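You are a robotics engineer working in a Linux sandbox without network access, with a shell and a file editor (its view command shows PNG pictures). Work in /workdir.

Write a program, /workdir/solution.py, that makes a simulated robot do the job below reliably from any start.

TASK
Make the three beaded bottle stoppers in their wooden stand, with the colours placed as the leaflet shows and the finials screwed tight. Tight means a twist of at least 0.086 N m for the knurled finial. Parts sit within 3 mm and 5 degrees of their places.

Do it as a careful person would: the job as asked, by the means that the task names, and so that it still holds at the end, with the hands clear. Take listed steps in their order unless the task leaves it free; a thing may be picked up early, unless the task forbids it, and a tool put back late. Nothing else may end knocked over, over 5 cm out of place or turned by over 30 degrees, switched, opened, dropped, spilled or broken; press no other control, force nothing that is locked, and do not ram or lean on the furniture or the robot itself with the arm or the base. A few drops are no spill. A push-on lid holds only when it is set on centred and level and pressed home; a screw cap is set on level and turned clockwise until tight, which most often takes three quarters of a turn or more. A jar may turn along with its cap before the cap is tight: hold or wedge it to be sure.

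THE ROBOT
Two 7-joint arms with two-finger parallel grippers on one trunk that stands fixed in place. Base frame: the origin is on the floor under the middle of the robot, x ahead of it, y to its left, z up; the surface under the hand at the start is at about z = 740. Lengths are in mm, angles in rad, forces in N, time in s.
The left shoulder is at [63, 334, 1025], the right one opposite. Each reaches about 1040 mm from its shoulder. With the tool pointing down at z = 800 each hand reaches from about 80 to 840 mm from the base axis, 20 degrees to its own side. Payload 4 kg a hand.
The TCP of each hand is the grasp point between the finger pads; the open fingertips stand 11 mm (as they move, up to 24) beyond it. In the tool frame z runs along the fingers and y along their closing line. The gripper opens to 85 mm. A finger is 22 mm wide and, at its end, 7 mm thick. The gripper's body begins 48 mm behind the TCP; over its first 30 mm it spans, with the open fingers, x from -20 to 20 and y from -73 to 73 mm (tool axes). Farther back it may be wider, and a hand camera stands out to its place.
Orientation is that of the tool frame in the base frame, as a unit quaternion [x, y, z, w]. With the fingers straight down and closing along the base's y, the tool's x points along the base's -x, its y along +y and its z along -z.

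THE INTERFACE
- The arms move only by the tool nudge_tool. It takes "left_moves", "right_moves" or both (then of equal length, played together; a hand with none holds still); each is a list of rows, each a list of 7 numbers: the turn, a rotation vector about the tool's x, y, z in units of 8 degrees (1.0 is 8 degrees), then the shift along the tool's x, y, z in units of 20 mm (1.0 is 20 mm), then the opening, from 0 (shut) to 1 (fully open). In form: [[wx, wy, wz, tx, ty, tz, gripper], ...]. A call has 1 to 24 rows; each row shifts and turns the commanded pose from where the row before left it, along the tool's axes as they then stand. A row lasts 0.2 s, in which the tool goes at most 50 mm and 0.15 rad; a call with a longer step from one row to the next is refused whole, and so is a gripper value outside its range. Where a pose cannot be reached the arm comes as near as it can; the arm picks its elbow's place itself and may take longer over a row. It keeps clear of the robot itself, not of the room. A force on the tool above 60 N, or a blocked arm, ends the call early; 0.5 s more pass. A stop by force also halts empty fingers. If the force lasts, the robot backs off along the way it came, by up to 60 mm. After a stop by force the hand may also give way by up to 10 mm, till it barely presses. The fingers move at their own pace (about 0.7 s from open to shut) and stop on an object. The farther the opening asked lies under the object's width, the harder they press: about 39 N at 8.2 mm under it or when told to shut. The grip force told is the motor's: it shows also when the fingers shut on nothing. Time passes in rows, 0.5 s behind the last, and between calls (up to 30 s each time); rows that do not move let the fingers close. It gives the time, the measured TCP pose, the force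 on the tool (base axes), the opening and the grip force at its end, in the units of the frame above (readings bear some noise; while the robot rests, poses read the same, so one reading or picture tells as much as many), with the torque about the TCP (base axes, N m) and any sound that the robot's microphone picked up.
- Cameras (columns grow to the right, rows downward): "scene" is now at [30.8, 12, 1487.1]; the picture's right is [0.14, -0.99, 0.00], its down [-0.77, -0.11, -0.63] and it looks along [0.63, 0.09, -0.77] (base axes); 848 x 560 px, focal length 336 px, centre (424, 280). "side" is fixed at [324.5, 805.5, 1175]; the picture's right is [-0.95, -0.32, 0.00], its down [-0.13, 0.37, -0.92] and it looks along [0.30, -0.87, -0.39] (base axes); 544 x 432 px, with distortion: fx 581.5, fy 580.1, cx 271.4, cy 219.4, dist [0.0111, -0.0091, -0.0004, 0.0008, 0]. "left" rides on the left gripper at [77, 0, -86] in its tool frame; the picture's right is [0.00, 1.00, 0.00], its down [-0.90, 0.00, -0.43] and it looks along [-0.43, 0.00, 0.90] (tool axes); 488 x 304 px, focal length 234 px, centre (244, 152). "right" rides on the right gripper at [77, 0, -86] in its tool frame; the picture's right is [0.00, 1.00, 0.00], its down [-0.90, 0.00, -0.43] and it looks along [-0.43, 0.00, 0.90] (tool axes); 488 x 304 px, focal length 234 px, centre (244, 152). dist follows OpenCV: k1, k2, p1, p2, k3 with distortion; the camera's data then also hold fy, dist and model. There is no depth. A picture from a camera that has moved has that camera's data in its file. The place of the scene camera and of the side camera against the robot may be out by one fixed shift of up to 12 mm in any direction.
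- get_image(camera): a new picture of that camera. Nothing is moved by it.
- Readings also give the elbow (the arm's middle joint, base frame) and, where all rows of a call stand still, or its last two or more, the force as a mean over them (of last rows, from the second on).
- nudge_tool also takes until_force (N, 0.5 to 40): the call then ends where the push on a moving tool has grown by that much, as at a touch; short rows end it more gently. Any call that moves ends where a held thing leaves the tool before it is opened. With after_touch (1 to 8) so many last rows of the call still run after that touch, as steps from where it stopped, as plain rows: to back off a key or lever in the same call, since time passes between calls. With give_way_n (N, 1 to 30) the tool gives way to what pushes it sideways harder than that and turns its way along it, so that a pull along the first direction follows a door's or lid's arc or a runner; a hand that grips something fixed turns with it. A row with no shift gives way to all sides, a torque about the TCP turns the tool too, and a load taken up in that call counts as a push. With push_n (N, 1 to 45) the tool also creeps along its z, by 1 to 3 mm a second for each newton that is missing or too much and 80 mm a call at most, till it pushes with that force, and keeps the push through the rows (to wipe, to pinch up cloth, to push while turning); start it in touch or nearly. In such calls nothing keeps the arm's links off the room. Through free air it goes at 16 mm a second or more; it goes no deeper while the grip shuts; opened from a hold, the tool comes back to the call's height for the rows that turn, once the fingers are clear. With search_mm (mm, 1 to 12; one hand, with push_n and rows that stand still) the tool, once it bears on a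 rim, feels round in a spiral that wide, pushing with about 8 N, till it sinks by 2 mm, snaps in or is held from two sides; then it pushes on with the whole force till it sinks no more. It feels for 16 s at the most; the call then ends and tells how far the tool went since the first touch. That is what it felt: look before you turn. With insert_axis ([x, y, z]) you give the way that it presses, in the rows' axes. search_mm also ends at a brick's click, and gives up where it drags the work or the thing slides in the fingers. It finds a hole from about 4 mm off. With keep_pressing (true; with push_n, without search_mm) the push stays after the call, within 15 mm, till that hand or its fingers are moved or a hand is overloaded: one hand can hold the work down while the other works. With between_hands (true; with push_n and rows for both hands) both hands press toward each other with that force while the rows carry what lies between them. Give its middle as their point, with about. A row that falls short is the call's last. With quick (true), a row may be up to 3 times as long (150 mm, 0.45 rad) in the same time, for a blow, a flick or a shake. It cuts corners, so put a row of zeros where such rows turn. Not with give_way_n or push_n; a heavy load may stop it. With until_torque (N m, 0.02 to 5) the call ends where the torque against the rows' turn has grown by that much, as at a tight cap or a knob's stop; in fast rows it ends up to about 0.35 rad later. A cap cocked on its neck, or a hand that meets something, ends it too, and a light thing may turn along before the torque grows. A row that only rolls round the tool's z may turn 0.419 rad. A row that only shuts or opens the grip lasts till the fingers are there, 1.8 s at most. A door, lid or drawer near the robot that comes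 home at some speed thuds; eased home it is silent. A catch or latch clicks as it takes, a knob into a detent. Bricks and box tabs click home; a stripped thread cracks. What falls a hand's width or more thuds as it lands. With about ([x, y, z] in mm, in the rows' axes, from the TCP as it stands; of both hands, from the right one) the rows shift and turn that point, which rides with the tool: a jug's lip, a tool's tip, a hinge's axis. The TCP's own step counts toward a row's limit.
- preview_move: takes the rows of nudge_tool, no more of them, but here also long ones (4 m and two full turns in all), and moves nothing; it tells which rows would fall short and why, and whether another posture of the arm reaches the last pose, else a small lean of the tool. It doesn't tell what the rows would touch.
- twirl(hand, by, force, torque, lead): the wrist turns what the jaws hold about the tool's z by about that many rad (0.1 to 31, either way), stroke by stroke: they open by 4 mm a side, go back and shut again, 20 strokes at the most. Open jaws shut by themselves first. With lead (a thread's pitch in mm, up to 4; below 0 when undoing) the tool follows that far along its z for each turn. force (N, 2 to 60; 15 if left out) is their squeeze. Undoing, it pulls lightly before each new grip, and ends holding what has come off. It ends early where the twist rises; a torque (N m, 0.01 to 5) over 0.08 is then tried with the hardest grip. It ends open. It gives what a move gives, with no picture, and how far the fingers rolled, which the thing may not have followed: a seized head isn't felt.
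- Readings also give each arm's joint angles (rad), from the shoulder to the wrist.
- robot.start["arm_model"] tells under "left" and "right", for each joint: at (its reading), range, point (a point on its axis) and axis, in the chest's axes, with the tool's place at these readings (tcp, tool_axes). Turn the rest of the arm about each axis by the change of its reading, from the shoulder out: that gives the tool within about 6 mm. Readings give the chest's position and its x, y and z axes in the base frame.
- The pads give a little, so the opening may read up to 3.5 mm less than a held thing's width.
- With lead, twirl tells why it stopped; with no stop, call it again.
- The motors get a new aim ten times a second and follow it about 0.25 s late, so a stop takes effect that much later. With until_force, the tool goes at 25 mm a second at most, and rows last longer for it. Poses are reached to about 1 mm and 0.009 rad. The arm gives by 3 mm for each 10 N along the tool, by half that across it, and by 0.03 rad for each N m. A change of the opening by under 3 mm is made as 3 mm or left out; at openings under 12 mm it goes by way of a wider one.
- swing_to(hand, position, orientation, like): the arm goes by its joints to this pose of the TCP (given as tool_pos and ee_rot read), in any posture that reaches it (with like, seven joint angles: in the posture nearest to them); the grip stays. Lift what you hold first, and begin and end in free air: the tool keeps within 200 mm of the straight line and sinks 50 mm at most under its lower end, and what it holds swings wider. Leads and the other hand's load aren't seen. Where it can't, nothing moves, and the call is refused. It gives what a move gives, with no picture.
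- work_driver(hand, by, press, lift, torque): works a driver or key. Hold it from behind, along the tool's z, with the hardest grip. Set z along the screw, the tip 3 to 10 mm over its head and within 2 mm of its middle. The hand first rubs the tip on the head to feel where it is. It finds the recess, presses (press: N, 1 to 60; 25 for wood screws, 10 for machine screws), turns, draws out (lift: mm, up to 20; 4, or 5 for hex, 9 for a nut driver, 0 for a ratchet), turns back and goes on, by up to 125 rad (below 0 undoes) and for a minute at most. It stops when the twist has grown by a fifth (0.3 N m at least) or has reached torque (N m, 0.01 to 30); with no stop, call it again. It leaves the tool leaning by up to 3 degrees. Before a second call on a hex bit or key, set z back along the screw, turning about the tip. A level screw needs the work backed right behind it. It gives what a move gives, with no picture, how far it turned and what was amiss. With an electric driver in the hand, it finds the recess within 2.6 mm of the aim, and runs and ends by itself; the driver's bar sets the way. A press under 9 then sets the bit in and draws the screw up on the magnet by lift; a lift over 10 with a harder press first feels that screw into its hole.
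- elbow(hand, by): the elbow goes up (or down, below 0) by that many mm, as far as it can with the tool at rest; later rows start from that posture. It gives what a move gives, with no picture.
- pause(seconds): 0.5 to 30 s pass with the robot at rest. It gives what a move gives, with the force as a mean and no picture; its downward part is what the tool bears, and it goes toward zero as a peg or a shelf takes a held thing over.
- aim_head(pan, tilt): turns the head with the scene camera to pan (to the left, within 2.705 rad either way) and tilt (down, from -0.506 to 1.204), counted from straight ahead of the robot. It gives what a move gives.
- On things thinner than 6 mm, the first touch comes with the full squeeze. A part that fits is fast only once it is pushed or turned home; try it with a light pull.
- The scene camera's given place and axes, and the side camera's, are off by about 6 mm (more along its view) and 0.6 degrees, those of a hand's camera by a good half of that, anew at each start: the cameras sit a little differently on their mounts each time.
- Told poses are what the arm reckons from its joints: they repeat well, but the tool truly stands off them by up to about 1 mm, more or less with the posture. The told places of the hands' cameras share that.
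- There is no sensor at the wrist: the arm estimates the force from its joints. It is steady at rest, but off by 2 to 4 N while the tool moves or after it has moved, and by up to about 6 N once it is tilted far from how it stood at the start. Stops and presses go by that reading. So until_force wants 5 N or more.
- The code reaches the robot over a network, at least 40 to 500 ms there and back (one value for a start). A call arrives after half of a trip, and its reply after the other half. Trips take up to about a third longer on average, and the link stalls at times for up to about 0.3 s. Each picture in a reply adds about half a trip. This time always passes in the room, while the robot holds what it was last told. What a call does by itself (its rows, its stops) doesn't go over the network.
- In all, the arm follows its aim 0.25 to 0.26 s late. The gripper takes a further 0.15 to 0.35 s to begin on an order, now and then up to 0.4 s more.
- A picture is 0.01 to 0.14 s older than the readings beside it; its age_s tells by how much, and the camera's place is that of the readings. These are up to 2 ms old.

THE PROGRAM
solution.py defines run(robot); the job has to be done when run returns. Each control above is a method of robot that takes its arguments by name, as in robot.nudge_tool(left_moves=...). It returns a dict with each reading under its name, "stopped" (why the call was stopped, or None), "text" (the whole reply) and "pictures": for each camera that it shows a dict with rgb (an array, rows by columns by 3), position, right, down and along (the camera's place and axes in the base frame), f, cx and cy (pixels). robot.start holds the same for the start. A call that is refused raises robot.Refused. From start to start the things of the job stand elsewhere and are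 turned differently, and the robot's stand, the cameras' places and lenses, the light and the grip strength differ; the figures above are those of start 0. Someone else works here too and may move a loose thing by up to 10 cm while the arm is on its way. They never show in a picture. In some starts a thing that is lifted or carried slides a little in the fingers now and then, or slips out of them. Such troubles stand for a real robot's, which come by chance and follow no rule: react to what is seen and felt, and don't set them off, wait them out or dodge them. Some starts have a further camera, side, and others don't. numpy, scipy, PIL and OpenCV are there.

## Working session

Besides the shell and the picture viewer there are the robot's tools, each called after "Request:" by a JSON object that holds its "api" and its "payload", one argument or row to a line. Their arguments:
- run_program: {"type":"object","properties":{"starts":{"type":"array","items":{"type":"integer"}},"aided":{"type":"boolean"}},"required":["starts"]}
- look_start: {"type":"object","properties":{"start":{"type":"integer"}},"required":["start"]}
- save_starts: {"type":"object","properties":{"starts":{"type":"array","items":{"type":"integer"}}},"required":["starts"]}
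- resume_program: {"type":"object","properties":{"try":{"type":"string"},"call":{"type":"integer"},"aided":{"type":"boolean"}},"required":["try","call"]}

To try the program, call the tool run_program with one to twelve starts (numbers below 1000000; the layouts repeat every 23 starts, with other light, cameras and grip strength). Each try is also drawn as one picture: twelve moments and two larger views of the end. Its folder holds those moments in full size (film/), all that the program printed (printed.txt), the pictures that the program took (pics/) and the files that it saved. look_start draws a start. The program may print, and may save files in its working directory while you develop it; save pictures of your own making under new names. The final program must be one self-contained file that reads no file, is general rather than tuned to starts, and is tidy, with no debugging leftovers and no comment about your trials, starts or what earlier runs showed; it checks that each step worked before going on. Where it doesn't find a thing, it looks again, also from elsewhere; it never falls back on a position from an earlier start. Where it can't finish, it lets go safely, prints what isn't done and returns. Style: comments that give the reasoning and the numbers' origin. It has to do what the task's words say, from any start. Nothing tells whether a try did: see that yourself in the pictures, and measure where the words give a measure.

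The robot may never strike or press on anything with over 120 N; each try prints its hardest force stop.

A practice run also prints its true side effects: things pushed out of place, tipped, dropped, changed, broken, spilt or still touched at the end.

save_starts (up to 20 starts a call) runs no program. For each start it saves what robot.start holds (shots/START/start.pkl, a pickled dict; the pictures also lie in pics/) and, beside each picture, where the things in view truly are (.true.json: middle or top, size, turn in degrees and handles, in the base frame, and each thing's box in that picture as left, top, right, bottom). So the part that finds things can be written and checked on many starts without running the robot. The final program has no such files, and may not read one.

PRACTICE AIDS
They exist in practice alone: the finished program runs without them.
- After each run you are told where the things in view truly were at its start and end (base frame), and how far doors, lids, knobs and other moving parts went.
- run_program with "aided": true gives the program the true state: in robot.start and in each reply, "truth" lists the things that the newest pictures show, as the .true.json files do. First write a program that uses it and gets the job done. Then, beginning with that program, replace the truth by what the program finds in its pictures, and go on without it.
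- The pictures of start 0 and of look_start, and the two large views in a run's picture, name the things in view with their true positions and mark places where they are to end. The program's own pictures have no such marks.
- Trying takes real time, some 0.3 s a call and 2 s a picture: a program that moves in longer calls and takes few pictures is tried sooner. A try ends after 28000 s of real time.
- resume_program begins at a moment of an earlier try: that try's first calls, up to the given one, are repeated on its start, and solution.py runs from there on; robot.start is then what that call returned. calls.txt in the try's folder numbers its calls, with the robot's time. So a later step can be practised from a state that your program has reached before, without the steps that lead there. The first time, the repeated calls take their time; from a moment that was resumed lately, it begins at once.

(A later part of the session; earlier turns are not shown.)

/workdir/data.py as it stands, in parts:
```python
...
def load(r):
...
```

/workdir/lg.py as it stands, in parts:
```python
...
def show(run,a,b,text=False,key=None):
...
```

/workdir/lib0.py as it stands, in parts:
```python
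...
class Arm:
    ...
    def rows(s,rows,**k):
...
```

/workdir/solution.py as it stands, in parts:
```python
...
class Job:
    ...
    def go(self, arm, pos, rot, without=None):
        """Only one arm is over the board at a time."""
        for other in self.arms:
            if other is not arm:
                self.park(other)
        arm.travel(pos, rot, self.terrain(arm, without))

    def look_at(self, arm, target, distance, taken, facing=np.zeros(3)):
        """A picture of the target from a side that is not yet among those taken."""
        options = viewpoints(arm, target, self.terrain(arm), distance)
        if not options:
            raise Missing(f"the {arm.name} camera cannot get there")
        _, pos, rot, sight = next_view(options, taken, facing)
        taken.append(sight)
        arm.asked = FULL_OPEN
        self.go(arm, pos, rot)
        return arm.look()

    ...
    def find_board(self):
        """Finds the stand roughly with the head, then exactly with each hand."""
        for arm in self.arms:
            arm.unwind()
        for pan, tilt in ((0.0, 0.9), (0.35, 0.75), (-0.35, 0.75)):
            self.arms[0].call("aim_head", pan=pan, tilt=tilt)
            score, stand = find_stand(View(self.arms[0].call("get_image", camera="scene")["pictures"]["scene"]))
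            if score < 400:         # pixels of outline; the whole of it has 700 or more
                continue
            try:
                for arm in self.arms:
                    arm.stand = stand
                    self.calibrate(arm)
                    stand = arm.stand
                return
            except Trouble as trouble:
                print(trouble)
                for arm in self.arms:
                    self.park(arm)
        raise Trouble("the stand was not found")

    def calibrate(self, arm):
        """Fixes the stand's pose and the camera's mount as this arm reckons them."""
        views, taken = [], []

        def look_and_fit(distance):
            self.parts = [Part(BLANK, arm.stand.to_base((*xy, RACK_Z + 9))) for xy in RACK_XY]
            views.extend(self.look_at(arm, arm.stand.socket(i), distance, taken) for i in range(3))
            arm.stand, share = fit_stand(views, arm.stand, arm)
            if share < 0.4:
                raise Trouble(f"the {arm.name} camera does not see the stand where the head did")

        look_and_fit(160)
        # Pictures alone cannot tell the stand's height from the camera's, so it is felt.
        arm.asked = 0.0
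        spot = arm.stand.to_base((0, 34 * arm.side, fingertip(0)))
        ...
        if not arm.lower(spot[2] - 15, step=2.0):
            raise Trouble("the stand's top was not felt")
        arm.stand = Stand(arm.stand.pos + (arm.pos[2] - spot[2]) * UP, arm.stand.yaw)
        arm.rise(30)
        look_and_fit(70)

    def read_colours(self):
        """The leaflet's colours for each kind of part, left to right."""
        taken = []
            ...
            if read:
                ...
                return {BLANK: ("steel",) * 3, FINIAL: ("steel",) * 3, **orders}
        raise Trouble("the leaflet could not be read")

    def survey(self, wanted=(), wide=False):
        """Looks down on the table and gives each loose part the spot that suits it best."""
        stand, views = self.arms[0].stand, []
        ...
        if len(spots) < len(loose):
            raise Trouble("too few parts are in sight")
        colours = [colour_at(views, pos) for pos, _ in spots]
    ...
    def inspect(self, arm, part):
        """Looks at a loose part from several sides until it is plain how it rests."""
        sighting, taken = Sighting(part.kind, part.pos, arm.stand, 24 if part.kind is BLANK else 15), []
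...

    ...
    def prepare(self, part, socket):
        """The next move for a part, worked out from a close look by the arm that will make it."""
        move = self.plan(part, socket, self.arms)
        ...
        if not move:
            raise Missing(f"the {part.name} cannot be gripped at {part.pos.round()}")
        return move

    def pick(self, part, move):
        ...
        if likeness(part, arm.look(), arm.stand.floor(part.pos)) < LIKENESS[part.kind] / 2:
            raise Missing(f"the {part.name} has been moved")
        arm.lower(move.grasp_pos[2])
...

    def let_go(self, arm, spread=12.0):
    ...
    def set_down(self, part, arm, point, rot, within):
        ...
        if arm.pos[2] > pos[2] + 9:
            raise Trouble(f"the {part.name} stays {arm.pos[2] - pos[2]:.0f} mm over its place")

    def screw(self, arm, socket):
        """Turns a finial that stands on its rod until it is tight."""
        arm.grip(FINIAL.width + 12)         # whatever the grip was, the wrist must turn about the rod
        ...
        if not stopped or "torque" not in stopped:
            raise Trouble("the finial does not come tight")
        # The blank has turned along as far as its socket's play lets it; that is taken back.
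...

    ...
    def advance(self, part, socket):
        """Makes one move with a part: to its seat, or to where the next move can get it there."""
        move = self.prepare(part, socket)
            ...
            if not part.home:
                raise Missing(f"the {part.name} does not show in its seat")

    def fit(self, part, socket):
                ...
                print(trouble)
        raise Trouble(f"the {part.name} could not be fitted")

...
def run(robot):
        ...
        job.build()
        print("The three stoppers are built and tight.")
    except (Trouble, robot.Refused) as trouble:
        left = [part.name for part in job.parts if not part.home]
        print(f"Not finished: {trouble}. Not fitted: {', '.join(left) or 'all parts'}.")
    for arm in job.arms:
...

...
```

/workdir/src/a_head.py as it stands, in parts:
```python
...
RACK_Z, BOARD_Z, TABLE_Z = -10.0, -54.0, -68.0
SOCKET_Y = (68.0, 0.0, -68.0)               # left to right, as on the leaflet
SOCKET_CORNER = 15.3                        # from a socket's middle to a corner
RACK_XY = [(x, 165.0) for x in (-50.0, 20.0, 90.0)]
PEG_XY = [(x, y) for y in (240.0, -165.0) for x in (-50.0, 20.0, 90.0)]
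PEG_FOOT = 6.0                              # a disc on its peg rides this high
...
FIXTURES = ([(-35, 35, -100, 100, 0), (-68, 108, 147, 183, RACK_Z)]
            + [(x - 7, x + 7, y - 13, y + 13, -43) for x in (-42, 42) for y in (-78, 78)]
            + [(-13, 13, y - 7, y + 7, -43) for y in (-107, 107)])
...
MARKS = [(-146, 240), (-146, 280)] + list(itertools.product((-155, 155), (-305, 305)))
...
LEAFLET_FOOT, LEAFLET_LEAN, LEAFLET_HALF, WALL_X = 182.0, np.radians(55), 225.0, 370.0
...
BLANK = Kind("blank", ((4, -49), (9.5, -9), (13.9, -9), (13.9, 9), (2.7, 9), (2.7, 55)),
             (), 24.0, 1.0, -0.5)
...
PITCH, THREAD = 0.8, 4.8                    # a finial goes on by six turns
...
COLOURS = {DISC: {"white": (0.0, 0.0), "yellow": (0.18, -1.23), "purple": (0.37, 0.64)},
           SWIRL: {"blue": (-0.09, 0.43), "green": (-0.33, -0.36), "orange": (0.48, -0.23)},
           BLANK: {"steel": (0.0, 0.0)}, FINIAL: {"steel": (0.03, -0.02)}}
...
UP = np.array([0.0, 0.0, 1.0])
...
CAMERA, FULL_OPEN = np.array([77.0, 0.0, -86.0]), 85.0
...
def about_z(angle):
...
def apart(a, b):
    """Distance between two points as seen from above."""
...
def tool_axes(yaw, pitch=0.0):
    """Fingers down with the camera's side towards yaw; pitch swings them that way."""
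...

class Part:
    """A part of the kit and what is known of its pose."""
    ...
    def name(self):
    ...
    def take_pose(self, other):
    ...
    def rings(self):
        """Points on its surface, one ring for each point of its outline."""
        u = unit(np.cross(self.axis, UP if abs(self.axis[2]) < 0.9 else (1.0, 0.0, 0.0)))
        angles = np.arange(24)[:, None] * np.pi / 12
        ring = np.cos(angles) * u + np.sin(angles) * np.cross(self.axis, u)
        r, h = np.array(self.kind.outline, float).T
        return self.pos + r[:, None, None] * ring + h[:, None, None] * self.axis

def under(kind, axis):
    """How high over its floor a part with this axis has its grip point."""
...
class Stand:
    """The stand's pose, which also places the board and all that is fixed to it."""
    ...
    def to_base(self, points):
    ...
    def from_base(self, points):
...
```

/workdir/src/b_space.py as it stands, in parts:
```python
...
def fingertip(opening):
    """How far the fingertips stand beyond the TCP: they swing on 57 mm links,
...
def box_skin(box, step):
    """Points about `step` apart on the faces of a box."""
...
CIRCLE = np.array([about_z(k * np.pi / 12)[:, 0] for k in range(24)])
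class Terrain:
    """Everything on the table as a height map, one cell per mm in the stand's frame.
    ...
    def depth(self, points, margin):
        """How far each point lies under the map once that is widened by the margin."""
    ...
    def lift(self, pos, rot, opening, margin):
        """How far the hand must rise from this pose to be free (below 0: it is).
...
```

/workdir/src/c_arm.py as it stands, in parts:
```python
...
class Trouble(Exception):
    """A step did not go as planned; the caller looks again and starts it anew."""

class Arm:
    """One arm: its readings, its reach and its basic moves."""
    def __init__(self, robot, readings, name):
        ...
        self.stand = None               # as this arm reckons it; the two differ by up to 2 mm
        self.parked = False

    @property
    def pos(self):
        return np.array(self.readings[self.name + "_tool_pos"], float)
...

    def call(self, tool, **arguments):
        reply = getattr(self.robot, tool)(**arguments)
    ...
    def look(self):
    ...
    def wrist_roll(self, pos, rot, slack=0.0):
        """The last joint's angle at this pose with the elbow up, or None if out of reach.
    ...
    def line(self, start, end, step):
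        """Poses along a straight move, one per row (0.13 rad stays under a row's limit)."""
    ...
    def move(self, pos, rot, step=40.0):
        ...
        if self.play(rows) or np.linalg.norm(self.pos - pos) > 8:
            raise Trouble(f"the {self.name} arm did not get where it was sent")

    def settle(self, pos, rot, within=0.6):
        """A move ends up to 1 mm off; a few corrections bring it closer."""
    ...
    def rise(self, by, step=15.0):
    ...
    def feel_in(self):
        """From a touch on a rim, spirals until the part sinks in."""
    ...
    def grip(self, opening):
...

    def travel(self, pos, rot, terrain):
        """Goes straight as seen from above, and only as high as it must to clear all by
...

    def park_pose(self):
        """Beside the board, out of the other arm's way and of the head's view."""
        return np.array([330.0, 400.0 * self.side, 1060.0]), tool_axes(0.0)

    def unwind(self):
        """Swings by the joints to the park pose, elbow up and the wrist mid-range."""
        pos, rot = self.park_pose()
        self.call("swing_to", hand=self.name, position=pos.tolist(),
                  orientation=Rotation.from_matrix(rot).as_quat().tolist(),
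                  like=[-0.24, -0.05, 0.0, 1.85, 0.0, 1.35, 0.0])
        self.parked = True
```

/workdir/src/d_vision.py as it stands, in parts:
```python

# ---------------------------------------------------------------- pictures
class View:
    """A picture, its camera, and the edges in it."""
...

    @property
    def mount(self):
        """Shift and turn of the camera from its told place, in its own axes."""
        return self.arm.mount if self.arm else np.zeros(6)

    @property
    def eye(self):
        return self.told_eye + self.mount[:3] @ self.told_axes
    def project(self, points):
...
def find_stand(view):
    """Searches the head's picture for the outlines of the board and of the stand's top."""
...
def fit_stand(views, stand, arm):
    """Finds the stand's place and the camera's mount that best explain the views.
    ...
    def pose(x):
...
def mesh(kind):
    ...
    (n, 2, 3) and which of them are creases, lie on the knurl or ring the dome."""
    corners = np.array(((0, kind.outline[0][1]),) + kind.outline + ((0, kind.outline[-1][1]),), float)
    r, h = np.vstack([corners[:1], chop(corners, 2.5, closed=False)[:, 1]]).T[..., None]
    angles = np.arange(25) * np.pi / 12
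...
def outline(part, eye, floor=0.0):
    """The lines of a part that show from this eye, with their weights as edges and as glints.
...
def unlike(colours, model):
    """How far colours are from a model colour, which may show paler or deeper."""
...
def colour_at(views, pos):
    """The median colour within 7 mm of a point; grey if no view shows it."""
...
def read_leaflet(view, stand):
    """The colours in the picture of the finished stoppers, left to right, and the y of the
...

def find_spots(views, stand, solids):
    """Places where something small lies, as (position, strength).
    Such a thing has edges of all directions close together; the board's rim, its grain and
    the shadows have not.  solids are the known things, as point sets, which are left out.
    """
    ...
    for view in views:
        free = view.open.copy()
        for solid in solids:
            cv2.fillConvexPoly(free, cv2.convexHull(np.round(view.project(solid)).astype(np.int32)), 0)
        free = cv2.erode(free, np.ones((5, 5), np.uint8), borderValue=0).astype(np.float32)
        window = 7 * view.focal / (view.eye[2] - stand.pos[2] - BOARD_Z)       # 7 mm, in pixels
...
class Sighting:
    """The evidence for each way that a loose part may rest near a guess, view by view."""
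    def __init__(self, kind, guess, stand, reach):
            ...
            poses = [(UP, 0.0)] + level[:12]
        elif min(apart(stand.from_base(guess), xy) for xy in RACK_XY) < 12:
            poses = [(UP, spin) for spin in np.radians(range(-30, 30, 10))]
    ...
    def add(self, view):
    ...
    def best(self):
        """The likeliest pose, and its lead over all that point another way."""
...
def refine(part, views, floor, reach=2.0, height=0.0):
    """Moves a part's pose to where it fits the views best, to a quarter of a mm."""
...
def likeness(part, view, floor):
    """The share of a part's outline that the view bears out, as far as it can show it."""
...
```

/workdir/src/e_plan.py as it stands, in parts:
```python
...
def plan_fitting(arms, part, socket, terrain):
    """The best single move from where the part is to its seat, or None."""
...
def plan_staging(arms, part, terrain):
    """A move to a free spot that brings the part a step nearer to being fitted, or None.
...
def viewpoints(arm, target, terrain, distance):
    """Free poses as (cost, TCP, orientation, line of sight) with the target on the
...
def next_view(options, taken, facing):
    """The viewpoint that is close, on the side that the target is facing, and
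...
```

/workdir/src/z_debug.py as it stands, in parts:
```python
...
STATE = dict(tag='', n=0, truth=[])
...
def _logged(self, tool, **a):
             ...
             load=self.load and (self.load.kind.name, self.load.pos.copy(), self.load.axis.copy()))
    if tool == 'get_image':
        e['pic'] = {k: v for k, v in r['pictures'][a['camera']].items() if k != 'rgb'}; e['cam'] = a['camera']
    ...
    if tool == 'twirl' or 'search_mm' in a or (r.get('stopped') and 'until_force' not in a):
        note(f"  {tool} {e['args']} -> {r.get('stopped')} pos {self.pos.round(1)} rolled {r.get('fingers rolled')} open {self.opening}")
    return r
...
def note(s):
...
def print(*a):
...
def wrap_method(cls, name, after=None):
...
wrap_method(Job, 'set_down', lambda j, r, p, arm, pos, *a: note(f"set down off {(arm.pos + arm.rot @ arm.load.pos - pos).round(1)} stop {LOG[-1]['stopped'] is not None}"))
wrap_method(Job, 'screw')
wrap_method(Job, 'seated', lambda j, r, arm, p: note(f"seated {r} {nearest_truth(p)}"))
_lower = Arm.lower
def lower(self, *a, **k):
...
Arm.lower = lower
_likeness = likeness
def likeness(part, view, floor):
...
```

```bash
cd /workdir && python3 - <<'E'
p='src/a_head.py'; s=open(p).read()
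s=s.replace('''        """Points on its surface, one ring for each point of its outline."""
''','''        """Points on its surface, one ring for each point of its profile."""
''').replace("r, h = np.array(self.kind.outline, float).T\n        return self.pos","r, h = profile(self.kind).T\n        return self.pos")
s=s.replace('''class Part:''','''def profile(kind):
    """The outline, closed onto the axis at both ends."""
    return np.array(((0, kind.outline[0][1]), *kind.outline, (0, kind.outline[-1][1])), float)


class Part:''')
s=s.replace('''PEG_XY = [''','''BLANK_HOLES = RACK_XY + [(0.0, y) for y in SOCKET_Y]
PEG_XY = [''')
open(p,'w').write(s)

p='src/d_vision.py'; s=open(p).read()
s=s.replace('''    corners = np.array(((0, kind.outline[0][1]),) + kind.outline + ((0, kind.outline[-1][1]),), float)
''','''    corners = profile(kind)
''')
s=s.replace("for xy in RACK_XY) < 12:","for xy in BLANK_HOLES) < 12:")
s=s.replace('''def find_spots(views, stand, solids):''','''def find_spots(views, stand, masks):''')
s=s.replace('''the shadows have not.  solids are the known things, as point sets, which are left out.''','''the shadows have not.  masks are (points, searched): each point set's shape in turn is
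    taken out of the search or put back in.''')
s=s.replace('''        free = view.open.copy()
        for solid in solids:
            cv2.fillConvexPoly(free, cv2.convexHull(np.round(view.project(solid)).astype(np.int32)), 0)
        free = cv2.erode(free, ''','''        free = np.ones_like(view.open)
        for shape, searched in masks:
            cv2.fillConvexPoly(free, cv2.convexHull(np.round(view.project(shape)).astype(np.int32)), int(searched))
        free = cv2.erode(free * view.open, ''')
open(p,'w').write(s)

p='src/c_arm.py'; s=open(p).read()
s=s.replace('''class Arm:''','''class Lost(Trouble):
    """A part is not where it was thought to be, so the table has to be searched."""


class Arm:''')
s=s.replace('''        self.parked = False

    @property
    def pos(self):''','''        self.parked = self.stuck = False

    @property
    def pos(self):''')
s=s.replace('''    def call(self''','''    @property
    def awkward(self):
        """Whether the arm has let its elbow swing out, which winds the shoulder to its stop."""
        _, shoulder, upper_arm, *_ = self.readings[self.name + "_joint angles"]
        return self.stuck or shoulder < -0.3 or abs(upper_arm) > 1.5

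    def call(self''')
s=s.replace('''> 8:
            raise Trouble(f"the {self.name} arm did not''','''> 8:
            self.stuck = True
            raise Trouble(f"the {self.name} arm did not''')
a=s.index('    def park_pose')
s=s[:a]+'''    def park_pose(self):
        """High beside the board, out of the other arm's way and of the head's view."""
        return np.array([430.0, 400.0 * self.side, 1060.0]), tool_axes(0.0)

    def unwind(self):
        """Swings by the joints to the park pose, elbow up and the wrist mid-range."""
        pos, rot = self.park_pose()
        try:
            self.call("swing_to", hand=self.name, position=pos.tolist(),
                      orientation=Rotation.from_matrix(rot).as_quat().tolist(),
                      like=[-0.18, 0.2, 0.0, 1.6, 0.0, 1.35, 0.0])
        except self.robot.Refused:
            self.move(pos, rot)
        self.parked, self.stuck = True, False
'''
open(p,'w').write(s)
E
cat > src/f_job.py <<'E'


# ---------------------------------------------------------------- the job
# Where the cameras look down from to find the parts: x, y in the stand's frame, and the
# hand's yaw.  The further views are turned so that they cover the table's front and sides.
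SURVEY = [(-60, 40, 0), (90, 40, 0), (90, 220, 0), (-60, 220, 0),
          (-60, -110, 0), (90, -110, 0), (120, -310, 0), (-60, -310, 0)]
WIDE_SURVEY = [(40, 420, 0), (-130, 330, 1.4), (-130, 60, -1.4), (40, -480, 0), (-130, -400, -1.4), (-130, -130, 1.4)]
# The least likeness of a part that is there: half way to what a bare place can show.
LIKENESS = {BLANK: 0.36, DISC: 0.52, SWIRL: 0.52, FINIAL: 0.26}
TIGHT = 0.17        # N m: twice what the task asks
SLIDE = 9.0         # the most that a part can slide in the fingers and still be held
ATTEMPTS = 14       # for one part, counting the moves that only bring it nearer or stand it up


def shows(part, views, floor):
    """Whether the views bear out a part's shape and colour at its pose."""
    colours, colour = COLOURS[part.kind], colour_at(views, part.pos)
    return (np.mean([likeness(part, view, floor) for view in views]) > LIKENESS[part.kind]
            and part.colour == min(colours, key=lambda name: unlike(colour, colours[name])))


class Job:
    def __init__(self, robot):
        readings = dict(robot.start)
        self.arms = [Arm(robot, readings, name) for name in ("left", "right")]
        self.parts = []
        self.leaflet = (-LEAFLET_HALF - 150, LEAFLET_HALF + 150)    # its span in y, until it is seen
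        self.misses = []            # (name, place, weight) wherever a part was tried for in vain

    def terrain(self, arm, without=None):
        return Terrain(arm.stand, [part for part in self.parts if part is not without], self.leaflet)

    def park(self, arm):
        if arm.parked:
            return
        pos, rot = arm.park_pose()
        try:
            arm.travel(pos, rot, self.terrain(arm))
        except Trouble:
            arm.rise(pos[2] - arm.pos[2])
        if arm.awkward:
            arm.unwind()
        arm.parked = True

    def go(self, arm, pos, rot, without=None):
        """Only one arm is over the board at a time."""
        for other in self.arms:
            if other is not arm or (arm.awkward and not arm.load):
                self.park(other)
        arm.travel(pos, rot, self.terrain(arm, without))

    def look_at(self, arm, target, distance, taken, facing=np.zeros(3)):
        """A picture of the target from a side that is not yet among those taken."""
        options = viewpoints(arm, target, self.terrain(arm), distance)
        if not options:
            raise Trouble(f"the {arm.name} camera cannot get to {target.round()}")
        _, pos, rot, sight = next_view(options, taken, facing)
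        taken.append(sight)
        arm.asked = FULL_OPEN
        self.go(arm, pos, rot)
        return arm.look()

    # ------------------------------------------------------------ getting to know the place
    def find_board(self):
        """Finds the stand roughly with the head, then exactly with each hand."""
        for arm in self.arms:
            arm.unwind()
        for pan, tilt in ((0.0, 0.9), (0.35, 0.75), (-0.35, 0.75)):
            self.arms[0].call("aim_head", pan=pan, tilt=tilt)
            score, stand = find_stand(View(self.arms[0].call("get_image", camera="scene")["pictures"]["scene"]))
            if score < 400:         # pixels of outline; the whole of it has 700 or more
                continue
            try:
                for arm in self.arms:
                    arm.stand = stand
                    self.calibrate(arm)
                    stand = arm.stand
                return
            except Trouble as trouble:
                print(trouble)
                for arm in self.arms:
                    self.park(arm)
        raise Trouble("the stand was not found")

    def calibrate(self, arm):
        """Fixes the stand's pose and the camera's mount as this arm reckons them."""
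        views, taken = [], []

        def look_and_fit(distance):
            views.extend(self.look_at(arm, arm.stand.socket(i), distance, taken) for i in range(3))
            arm.stand, share = fit_stand(views, arm.stand, arm)
            if share < 0.5:         # a good fit has two thirds or more
                raise Trouble(f"the {arm.name} camera does not see the stand where the head did")
            self.parts = [Part(BLANK, arm.stand.to_base((*xy, RACK_Z + 9))) for xy in RACK_XY]

        look_and_fit(160)
        # Pictures alone cannot tell the stand's height from the camera's, so it is felt.
        arm.asked = 0.0
        spot = arm.stand.to_base((0, SOCKET_Y[0] / 2 * arm.side, fingertip(0)))
        self.go(arm, spot + 20 * UP, tool_axes(arm.stand.yaw - 0.4 * arm.side))
        if not arm.lower(spot[2] - 15, step=2.0):
            raise Trouble("the stand's top was not felt")
        arm.stand = Stand(arm.stand.pos + (arm.pos[2] - spot[2]) * UP, arm.stand.yaw)
        arm.rise(30)
        look_and_fit(70)

    def read_colours(self):
        """The leaflet's colours for each kind of part, left to right."""
        taken = []
        for arm in self.arms[::-1] * 3:
            target = arm.stand.to_base((LEAFLET_FOOT + 60 / np.tan(LEAFLET_LEAN), 0, TABLE_Z + 60))
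            facing = about_z(arm.stand.yaw) @ (-np.sin(LEAFLET_LEAN), 0, np.cos(LEAFLET_LEAN))
            read = read_leaflet(self.look_at(arm, target, 130, taken, facing), arm.stand)
            if read:
                orders, middle = read
                self.leaflet = (middle - LEAFLET_HALF, middle + LEAFLET_HALF)
                return {BLANK: ("steel",) * 3, FINIAL: ("steel",) * 3, **orders}
        raise Trouble("the leaflet could not be read")

    def look_down(self, places):
        views = []
        for x, y, yaw in sorted(places, key=lambda place: place[1] < 0):
            arm = self.arms[y < 0]
            for more in (0.0, 0.7, -0.7):
                rot = tool_axes(yaw + more, 0.445)      # the camera's own lean, so it looks straight down
                pos = arm.stand.to_base((x, y, 250)) - rot @ CAMERA
                if arm.wrist_roll(pos, rot) is not None:
                    arm.asked = FULL_OPEN
                    self.go(arm, pos, rot)
                    views.append(arm.look())
                    break
        return views

    def masks(self, settled):
        """What a search leaves out: the leaflet, the fixtures but for their tops, the holes
        in those, and the parts whose places are settled."""
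        stand = self.arms[0].stand
        top = 260 * np.array([np.cos(LEAFLET_LEAN), 0, np.sin(LEAFLET_LEAN)])
        masks = [([np.add((LEAFLET_FOOT - 4, y, TABLE_Z), shift) for y in self.leaflet
                   for shift in (0 * top, top, top * (1, 1, 0))], False)]
        masks += [(box_skin((*box[:4], BOARD_Z, box[4]), 999), False) for box in FIXTURES]
        masks += [(box_skin((*box, box[4]), 999), True) for box in FIXTURES[:2]]
        masks += [(SOCKET_CORNER * CIRCLE + (x, y, RACK_Z * ((x, y) in RACK_XY)), False) for x, y in BLANK_HOLES]
        return ([(stand.to_base(shape), searched) for shape, searched in masks]
                + [(part.rings().reshape(-1, 3), False) for part in settled])

    def survey(self, wanted, wide=False):
        """Looks down on the table and gives each loose part the spot that suits it best."""
        stand, views = self.arms[0].stand, self.look_down(SURVEY + wide * WIDE_SURVEY)
        settled = [part for part in self.parts if part not in wanted
                   and (part.home or (part.kind is BLANK and part.upright))]
        loose = wanted + [part for part in self.parts if part not in settled + wanted]
        spots = find_spots(views, stand, self.masks(settled))
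        colours = [colour_at(views, pos) for pos, _ in spots]
        if len(spots) < len(loose):
            raise Trouble("too few parts are in sight")
        costs = [[self.doubt(part, pos, colour) - strength for (pos, strength), colour in zip(spots, colours)]
                 for part in loose]
        for i, j in zip(*linear_sum_assignment(costs)):
            part, pos = loose[i], spots[j][0]
            if part in wanted or apart(part.pos, pos) > 12:
                part.take_pose(Part(part.kind, (*pos[:2], stand.floor(pos) + under(part.kind, UP))))
                part.seen_by = None
            if part not in self.parts:
                self.parts.append(part)

    def doubt(self, part, pos, colour):
        """What speaks against a spot being this part, on the scale of the spots' strength."""
        local = self.arms[0].stand.from_base(pos)
        doubt = 2 * unlike(colour, COLOURS[part.kind][part.colour])
        if part in self.parts:      # what falls or is moved does not end far off
            doubt += min(apart(pos, part.pos) / 500, 0.4)
        if min(apart(local, xy) for xy in PEG_XY) < 14:
            doubt += -0.15 if part.kind is DISC and part not in self.parts else 0.3
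        if min(apart(local, xy) for xy in MARKS) < 16:
            doubt += 0.35
        return doubt + sum(weight for name, place, weight in self.misses
                           if name == part.name and apart(pos, place) < 14)

    # ------------------------------------------------------------ one part
    def lost(self, part, weight, why):
        self.misses.append((part.name, part.pos, weight))
        return Lost(f"the {part.name} at {part.pos.round()} {why}")

    def inspect(self, arm, part):
        """Looks at a loose part from several sides until it is plain how it rests."""
        sighting, taken = Sighting(part.kind, part.pos, arm.stand, 24 if part.kind is BLANK else 15), []
        for count in range(1, 6):
            sighting.add(self.look_at(arm, part.pos, 80 if part.kind is BLANK else 45, taken))
            found, lead = sighting.best()
            if count >= 2 + (part.kind is FINIAL) and lead > 30:
                break
        found.colour, floor = part.colour, arm.stand.floor(found.pos)
        refine(found, sighting.views, floor)
        if not shows(found, sighting.views, floor):
            raise self.lost(part, 0.5, "is not there")
        part.take_pose(found)
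        part.seen_by = arm

    def plan(self, part, socket, arms):
        terrain = self.terrain(arms[0], part)
        return plan_fitting(arms, part, socket, terrain) or plan_staging(arms, part, terrain)

    def prepare(self, part, socket):
        """The next move for a part, worked out from a close look by the arm that will make it."""
        move = self.plan(part, socket, self.arms)
        arm = move.arm if move else min(self.arms, key=lambda arm: apart(arm.shoulder, part.pos))
        self.inspect(arm, part)
        move = self.plan(part, socket, sorted(self.arms, key=lambda other: other is not arm))
        if move and move.arm is not arm:
            self.inspect(move.arm, part)
            move = self.plan(part, socket, [move.arm])
        if not move:
            raise self.lost(part, 0.25, "cannot be gripped")
        return move

    def pick(self, part, move):
        arm = move.arm
        arm.asked = move.width + move.spread
        hover = move.grasp_pos + max(30, self.terrain(arm).lift(move.grasp_pos, move.grasp_rot, arm.asked, 4) + 5) * UP
        self.go(arm, hover, move.grasp_rot)
        arm.settle(hover, move.grasp_rot)
        if likeness(part, arm.look(), arm.stand.floor(part.pos)) < LIKENESS[part.kind] / 2:
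            raise self.lost(part, 0.1, "has been moved")
        arm.lower(move.grasp_pos[2])
        if arm.pos[2] > move.grasp_pos[2] + 2.5:
            arm.rise(30)
            raise self.lost(part, 0.2, "has something in the fingers' way")
        arm.grip(0.0)
        if abs(arm.opening - move.width) > 2.5:
            arm.let_go()
            raise self.lost(part, 0.2, "was not between the jaws")
        # The jaws have centred it along their closing line.
        arm.load = Part(part.kind, (part.pos - arm.pos) @ arm.rot * (1, 0, 1), part.axis @ arm.rot)

    def set_down(self, part, arm, point, rot, within=6.0):
        """Carries the held part over a point and lowers it there by touch.  Where it stops
        more than `within` too high, it bears on a rim or has slid in the fingers."""
        pos = point - rot @ arm.load.pos
        hover = pos + (max(self.terrain(arm, part).depth(pos + arm.load.rings() @ rot.T, 3).max(), 0) + SLIDE + 3) * UP
        self.go(arm, hover, rot, part)
        arm.settle(hover, rot)
        arm.lower(pos[2] - 0.5, step=2.0)
        if arm.pos[2] > pos[2] + within:
            arm.feel_in()
        if arm.pos[2] > pos[2] + SLIDE:
            arm.lower(pos[2] - 0.5)
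        if arm.pos[2] > pos[2] + SLIDE:
            raise Trouble(f"the {part.name} stays {arm.pos[2] - pos[2]:.0f} mm over its place")

    def carry(self, part, move):
        """Takes the held part to the move's end and leaves the fingers open round it."""
        arm, threads = move.arm, move.fits and part.kind is FINIAL
        point = move.place_pos + move.place_rot @ move.hold + threads * THREAD * UP
        try:
            # A finial on the rod's tip is 3.2 mm higher than on the thread: half of that tells.
            self.set_down(part, arm, point, move.place_rot, 1.6 if threads else 6.0)
        except Trouble as trouble:
            if arm.load:
                self.put_back(part, move)
                raise
            if apart(arm.pos, move.place_pos) > 15:         # else it may have fallen into place
                if apart(arm.pos, move.grasp_pos) < 15:
                    raise
                part.pos = np.append(arm.pos[:2], part.pos[2])
                raise Lost(f"the {part.name} has slipped") from trouble
        part.axis = move.place_rot @ move.grasp_rot.T @ part.axis
        part.pos = point if move.fits else np.append(point[:2], arm.stand.floor(point) + under(part.kind, part.axis))

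    def put_back(self, part, move):
        """Leaves the held part where it came from or, failing that, on what is under it."""
        arm = move.arm
        try:
            self.set_down(part, arm, part.pos, move.grasp_rot)
        except Trouble:
            if arm.load:
                arm.lower(arm.stand.pos[2] + TABLE_Z)
        arm.let_go()

    def screw(self, arm, part, socket):
        """Turns a finial that stands on its rod until it is tight."""
        arm.grip(FINIAL.width + 12)         # whatever the grip was, the wrist must turn about the rod
        arm.settle(arm.stand.socket(socket, FINIAL.seat + THREAD + fingertip(FINIAL.width) - FINIAL.depth), arm.rot)
        arm.grip(0.0)
        if abs(arm.opening - FINIAL.width) > 2.5:
            raise Lost("the finial is not on its rod")
        turns, stopped = 0.0, None
        while not stopped and turns < 9:
            reply = arm.call("twirl", hand=arm.name, by=24, force=15, torque=TIGHT, lead=PITCH)
            turns, stopped = turns + reply["fingers rolled"] / (2 * np.pi), reply["stopped"]
        if not stopped or "torque" not in stopped:
            raise Trouble("the finial does not come tight")
        # The blank has turned along by half its socket's play; that is taken back.
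        arm.grip(0.0)
        arm.play([(np.radians((0, 0, -2.3)), np.zeros(3))])

    def seated(self, arm, part):
        """Whether the part shows at the height of its seat, from two sides or more."""
        views, taken, floor = [], [], arm.stand.pos[2]
        for count in range(1, 5):
            views.append(self.look_at(arm, part.pos, 80 if part.kind is BLANK else 50, taken))
            if count > 1:
                found = Part(part.kind, part.pos, spin=part.spin, colour=part.colour)
                refine(found, views, floor, 2.0, 9.0)
                if abs(found.pos[2] - part.pos[2]) < 3 and shows(found, views, floor):
                    return True
        return False

    def advance(self, part, socket):
        """Makes one move with a part: to its seat, or to where the next move can get it there."""
        move = self.prepare(part, socket)
        arm = move.arm
        self.pick(part, move)
        try:
            self.carry(part, move)
            if move.fits and part.kind is FINIAL:
                self.screw(arm, part, socket)
        finally:
            if arm.asked == 0:
                arm.let_go()
        if move.fits:
            part.take_pose(Part(part.kind, arm.stand.socket(socket, part.kind.seat), spin=arm.stand.yaw))
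            part.home = part.kind is FINIAL or self.seated(arm, part)
            if not part.home:
                raise Trouble(f"the {part.name} does not show in its seat")

    def fit(self, part, socket):
        lost, searches = False, 0
        for _ in range(ATTEMPTS):
            try:
                if lost:
                    searches += 1
                    self.survey([part], wide=searches > 1)
                    lost = False
                self.advance(part, socket)
            except Trouble as trouble:
                print(trouble)
                lost = lost or isinstance(trouble, Lost)
            if part.home:
                return
        raise Trouble(f"the {part.name} could not be fitted")

    def build(self):
        self.find_board()
        orders = self.read_colours()
        self.survey([Part(kind, np.zeros(3), colour=colour)
                     for kind in (DISC, SWIRL, FINIAL) for colour in orders[kind]])
        for kind in (BLANK, DISC, SWIRL, FINIAL):       # the leaflet's steps, in their order
            for socket, colour in enumerate(orders[kind]):
                spare = [part for part in self.parts if (part.kind, part.colour, part.home) == (kind, colour, False)]
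                self.fit(max(spare, key=lambda part: part.pos[1] + 0.1 * part.pos[0]), socket)


def run(robot):
    job = Job(robot)
    try:
        job.build()
        print("The three stoppers are built and tight.")
    except (Trouble, robot.Refused) as trouble:
        left = [part.name for part in job.parts if not part.home]
        print(f"Not finished: {trouble}. Not fitted: {', '.join(left) or 'all parts'}.")
    for arm in job.arms:
        job.park(arm)
E
python3 - <<'E'
p='/workdir/src/c_arm.py'; s=open(p).read()
s=s.replace('''    def travel(''','''    def let_go(self):
        self.grip(max(self.opening, 20.0) + 12)
        self.rise(30)

    def travel(''')
open(p,'w').write(s)
p='/workdir/src/z_debug.py'; s=open(p).read()
a=s.index('_lower = Arm.lower'); b=s.index('_likeness = likeness')
s=s[:a]+s[b:]
s=s.replace("wrap_method(Job, 'screw')","wrap_method(Job, 'screw'); wrap_method(Job, 'put_back')")
open(p,'w').write(s)
E
cat > src/z_drop.py <<'E'


# ================= test of the recovery: lets parts fall on purpose (not part of the final program)
DROP = dict(rows=None, done=set(), rng=None, kinds=None)
_play = Arm.play
def play(self, rows, **options):
    if self.load and DROP['rows'] is not None and not options:
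        if DROP['rows'] < len(rows):
            k = DROP['rows']; DROP['rows'] = None
            w = [[*map(float, w / np.radians(8)), *map(float, t / 20), 0.0 if i < k else (self.opening + 10) / 85] for i, (w, t) in enumerate(rows[:k + 4])]
            self.call("nudge_tool", **{self.name + "_moves": w})
            kind = self.load.kind; self.load = None
            self.call("pause", seconds=1.5)
            self.call("get_image", camera="scene")
            key = kind.name.split()[0]
            note(f"DROPPED {key} at {self.pos.round()}: " + '; '.join(f"{t['centre']} t{t['tilt']} y{t['yaw']}" for t in STATE['truth'] if key in t['name']))
            raise Trouble("the part left the fingers")
        DROP['rows'] -= len(rows)
    return _play(self, rows, **options)
Arm.play = play
_carry = Job.carry
def carry(self, part, move):
    DROP['rows'] = None
    if part.kind in DROP['kinds'] and id(part) not in DROP['done']:
        DROP['done'].add(id(part)); DROP['rows'] = int(DROP['rng'].integers(*DROP['range'][part.kind]))
    try:
        return _carry(self, part, move)
    finally:
        DROP['rows'] = None
Job.carry = carry
_run2 = run
def run(robot):
    DROP['rng'] = np.random.default_rng(int(robot.start['pictures']['scene']['rgb'].sum()))
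    DROP['range'] = {BLANK: (3, 8), DISC: (1, 11), SWIRL: (1, 9), FINIAL: (1, 10)}
    CONFIG(robot)
    _run2(robot)
E
cat > src/z_cfg.py <<'E'
def CONFIG(robot):
    global ATTEMPTS
    DROP['kinds'] = (BLANK,)
    def fit(self, part, socket):
        if part.kind is not BLANK: return
        before = [tuple(t['centre']) for t in STATE['truth'] if 'blank' in t['name']]
        try: self.advance(part, socket)
        except Trouble as t: print(t)
        if part.home: return
        arm = [a for a in self.arms if not a.parked][0]
        self.park(arm); arm.call("get_image", camera="scene")
        known = [p.pos for p in self.parts if p.kind is BLANK and p is not part]
        ts = [t for t in STATE['truth'] if 'blank' in t['name'] and min(np.linalg.norm(t['centre'] - k) for k in known) > 8]
        part.home = True
        if not ts: note('blank not in truth'); self.parts.remove(part); return
        t = ts[0]; note(f"TRUTH {t}")
        part.pos = np.array(t['centre'], float)
        if t['tilt'] > 5: part.pos[2] = t['foot_top_z'][1] - 45
        STATE['tag'] = 'data survey'; self.look_down(SURVEY)
        STATE['tag'] = 'data look'; taken = []; arm = min(self.arms, key=lambda a: apart(a.shoulder, part.pos))
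        for i in range(5): self.look_at(arm, np.array(t['centre'], float), 100, taken)
        STATE['tag'] = ''
    Job.fit = fit
E
cat > build.sh <<'E'
#!/bin/bash
cd /workdir
cat src/a_head.py src/b_space.py src/c_arm.py src/d_vision.py src/e_plan.py src/f_job.py > solution.py
if [ "$1" = "debug" ] || [ "$1" = "drop" ]; then cat src/z_debug.py >> solution.py; fi
if [ "$1" = "drop" ]; then cat src/z_drop.py src/z_cfg.py >> solution.py; fi
python3 -c "import ast;ast.parse(open('solution.py').read())" && wc -l solution.py
E
./build.sh drop; python3 p1.py 0 4
```

```text
1440 solution.py
0 (12) [613.  90.] || l0^0, l0^0, l0^0, || l0^0, l0^0, l0^0, || l0/14^0, l0^0, l0^0, || l0^0, r0^0, r0/9x5^0, 2s
4 (12) [663.  40.] || l0^0, l0^0, l10^1, || l0^0, l0^0, l10/14^2, || l-10/9x6^0, l0^0, r0^0, || r0>0^0 l0^0, r0>0^0 l0^0, r18>18^0 r-35x2>55^3 r0^0, 3s
```

```bash
cd /workdir && cat build.sh && wc -l src/*.py && cat src/z_drop.py src/z_cfg.py src/z_debug.py
```

```text
#!/bin/bash
cd /workdir
cat src/a_head.py src/b_space.py src/c_arm.py src/d_vision.py src/e_plan.py src/f_job.py > solution.py
if [ "$1" = "debug" ] || [ "$1" = "drop" ]; then cat src/z_debug.py >> solution.py; fi
if [ "$1" = "drop" ]; then cat src/z_drop.py src/z_cfg.py >> solution.py; fi
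python3 -c "import ast;ast.parse(open('solution.py').read())" && wc -l solution.py
  180 src/a_head.py
  100 src/b_space.py
  176 src/c_arm.py
  310 src/d_vision.py
  178 src/e_plan.py
  364 src/f_job.py
   23 src/z_cfg.py
   73 src/z_debug.py
   36 src/z_drop.py
 1440 total


# ================= test of the recovery: lets parts fall on purpose (not part of the final program)
DROP = dict(rows=None, done=set(), rng=None, kinds=None)
_play = Arm.play
def play(self, rows, **options):
    if self.load and DROP['rows'] is not None and not options:
        if DROP['rows'] < len(rows):
            k = DROP['rows']; DROP['rows'] = None
            w = [[*map(float, w / np.radians(8)), *map(float, t / 20), 0.0 if i < k else (self.opening + 10) / 85] for i, (w, t) in enumerate(rows[:k + 4])]
            self.call("nudge_tool", **{self.name + "_moves": w})
            kind = self.load.kind; self.load = None
            self.call("pause", seconds=1.5)
            self.call("get_image", camera="scene")
            key = kind.name.split()[0]
            note(f"DROPPED {key} at {self.pos.round()}: " + '; '.join(f"{t['centre']} t{t['tilt']} y{t['yaw']}" for t in STATE['truth'] if key in t['name']))
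            raise Trouble("the part left the fingers")
        DROP['rows'] -= len(rows)
    return _play(self, rows, **options)
Arm.play = play
_carry = Job.carry
def carry(self, part, move):
    DROP['rows'] = None
    if part.kind in DROP['kinds'] and id(part) not in DROP['done']:
        DROP['done'].add(id(part)); DROP['rows'] = int(DROP['rng'].integers(*DROP['range'][part.kind]))
    try:
        return _carry(self, part, move)
    finally:
        DROP['rows'] = None
Job.carry = carry
_run2 = run
def run(robot):
    DROP['rng'] = np.random.default_rng(int(robot.start['pictures']['scene']['rgb'].sum()))
    DROP['range'] = {BLANK: (3, 8), DISC: (1, 11), SWIRL: (1, 9), FINIAL: (1, 10)}
    CONFIG(robot)
    _run2(robot)
def CONFIG(robot):
    global ATTEMPTS
    DROP['kinds'] = (BLANK,)
    def fit(self, part, socket):
        if part.kind is not BLANK: return
        before = [tuple(t['centre']) for t in STATE['truth'] if 'blank' in t['name']]
        try: self.advance(part, socket)
        except Trouble as t: print(t)
        if part.home: return
        arm = [a for a in self.arms if not a.parked][0]
        self.park(arm); arm.call("get_image", camera="scene")
        known = [p.pos for p in self.parts if p.kind is BLANK and p is not part]
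        ts = [t for t in STATE['truth'] if 'blank' in t['name'] and min(np.linalg.norm(t['centre'] - k) for k in known) > 8]
        part.home = True
        if not ts: note('blank not in truth'); self.parts.remove(part); return
        t = ts[0]; note(f"TRUTH {t}")
        part.pos = np.array(t['centre'], float)
        if t['tilt'] > 5: part.pos[2] = t['foot_top_z'][1] - 45
        STATE['tag'] = 'data survey'; self.look_down(SURVEY)
        STATE['tag'] = 'data look'; taken = []; arm = min(self.arms, key=lambda a: apart(a.shoulder, part.pos))
        for i in range(5): self.look_at(arm, np.array(t['centre'], float), 100, taken)
        STATE['tag'] = ''
    Job.fit = fit


# ================= debugging wrapper (not part of the final program)
import pickle, time, traceback
LOG = []
STATE = dict(tag='', n=0, truth=[])
_call = Arm.call
def _logged(self, tool, **a):
    r = _call(self, tool, **a)
    STATE['n'] += 1
    if r.get('truth') is not None: STATE['truth'] = r['truth']
    e = dict(n=STATE['n'], tag=STATE['tag'], tool=tool, arm=self.name, args={k: v for k, v in a.items() if not k.endswith('moves')},
             pos=self.pos, rot=self.rot, opening=self.opening, stopped=r.get('stopped'), truth=r.get('truth'),
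             force=r.get(self.name + '_wrist_force'), joints=r.get(self.name + '_joint angles'), t=r.get('t'), mount=self.mount.copy(),
             stand=self.stand and (self.stand.pos, self.stand.yaw),
             load=self.load and (self.load.kind.name, self.load.pos.copy(), self.load.axis.copy()))
    if tool == 'get_image':
        e['pic'] = {k: v for k, v in r['pictures'][a['camera']].items() if k != 'rgb'}; e['cam'] = a['camera']
    else:
        e['text'] = r['text']
    LOG.append(e)
    if tool == 'twirl' or 'search_mm' in a or (r.get('stopped') and 'until_force' not in a):
        note(f"  {tool} {e['args']} -> {r.get('stopped')} pos {self.pos.round(1)} rolled {r.get('fingers rolled')} open {self.opening}")
    return r
Arm.call = _logged
NOTES = []
def note(s):
    NOTES.append(f"[{STATE['n']}] {s}")
_print = print
def print(*a):
    note('PRINT ' + ' '.join(map(str, a))); _print(f"[{STATE['n']}]", *a)
def wrap_method(cls, name, after=None):
    f = getattr(cls, name)
    def g(self, *a, **k):
        old = STATE['tag']; STATE['tag'] = old + '/' + name
        try:
            r = f(self, *a, **k)
            if after: after(self, r, *a)
            return r
        finally:
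            STATE['tag'] = old
    setattr(cls, name, g)
def nearest_truth(part):
    key = part.kind.name.split()[0]
    ts = [t for t in STATE['truth'] or [] if key in t['name']]
    if not ts: return ''
    t = min(ts, key=lambda t: np.linalg.norm(t['centre'] - part.pos))
    return f"err {(part.pos - t['centre'] + (0, 0, 3 * (part.kind is BLANK))).round(1)} tilt {t.get('tilt')}"
wrap_method(Job, 'calibrate', lambda j, r, arm: note(f"calibrated {arm.name} {arm.stand.pos.round(1)} {np.degrees(arm.stand.yaw):.2f} mount {arm.mount[:3].round(1)} {np.degrees(arm.mount[3:]).round(2)}"))
wrap_method(Job, 'read_colours', lambda j, r: note(f"leaflet {list(r.values())[2:]} {j.leaflet}"))
wrap_method(Job, 'survey', lambda j, r, *a: note('survey ' + '; '.join(f"{p.name} {p.pos[:2].round()}" for p in j.parts if not p.home)))
wrap_method(Job, 'inspect', lambda j, r, arm, p: note(f"inspect {arm.name} {p.name} {p.pos.round(1)} ax {p.axis.round(2)} {nearest_truth(p)}"))
wrap_method(Job, 'prepare', lambda j, m, p, s: note(f"move {m.arm.name} fits {m.fits} pitch {np.degrees(np.arcsin(m.grasp_rot[2, 0])):.0f}->{np.degrees(np.arcsin(m.place_rot[2, 0])):.0f} spread {m.spread} hold {m.hold.round(1)} to {m.place_pos.round(1)}"))
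wrap_method(Job, 'pick', lambda j, r, p, m: note(f"picked {p.name} opening {m.arm.opening} load {m.arm.load.pos.round(1)}"))
wrap_method(Job, 'set_down', lambda j, r, p, arm, pos, *a: note(f"set down off {(arm.pos + arm.rot @ arm.load.pos - pos).round(1)} stop {LOG[-1]['stopped'] is not None}"))
wrap_method(Job, 'screw'); wrap_method(Job, 'put_back')
wrap_method(Job, 'seated', lambda j, r, arm, p: note(f"seated {r} {nearest_truth(p)}"))
_likeness = likeness
def likeness(part, view, floor):
    v = _likeness(part, view, floor)
    if NOTES and NOTES[-1].startswith(f"[{STATE['n']}]    like"): NOTES[-1] += f" {v:.2f}"
    else: note(f"   like {STATE['tag'].split('/')[-1]} {v:.2f}")
    return v
_run = run
def run(robot):
    t0 = time.time()
    try:
        _run(robot)
    except Exception:
        note(traceback.format_exc()); _print(traceback.format_exc()[-600:])
    finally:
        note(f"real {time.time() - t0:.0f} s, robot {LOG[-1]['t']}")
        pickle.dump(LOG, open('log.pkl', 'wb')); open('notes.txt', 'w').write('\n'.join(NOTES) + '\n')
```

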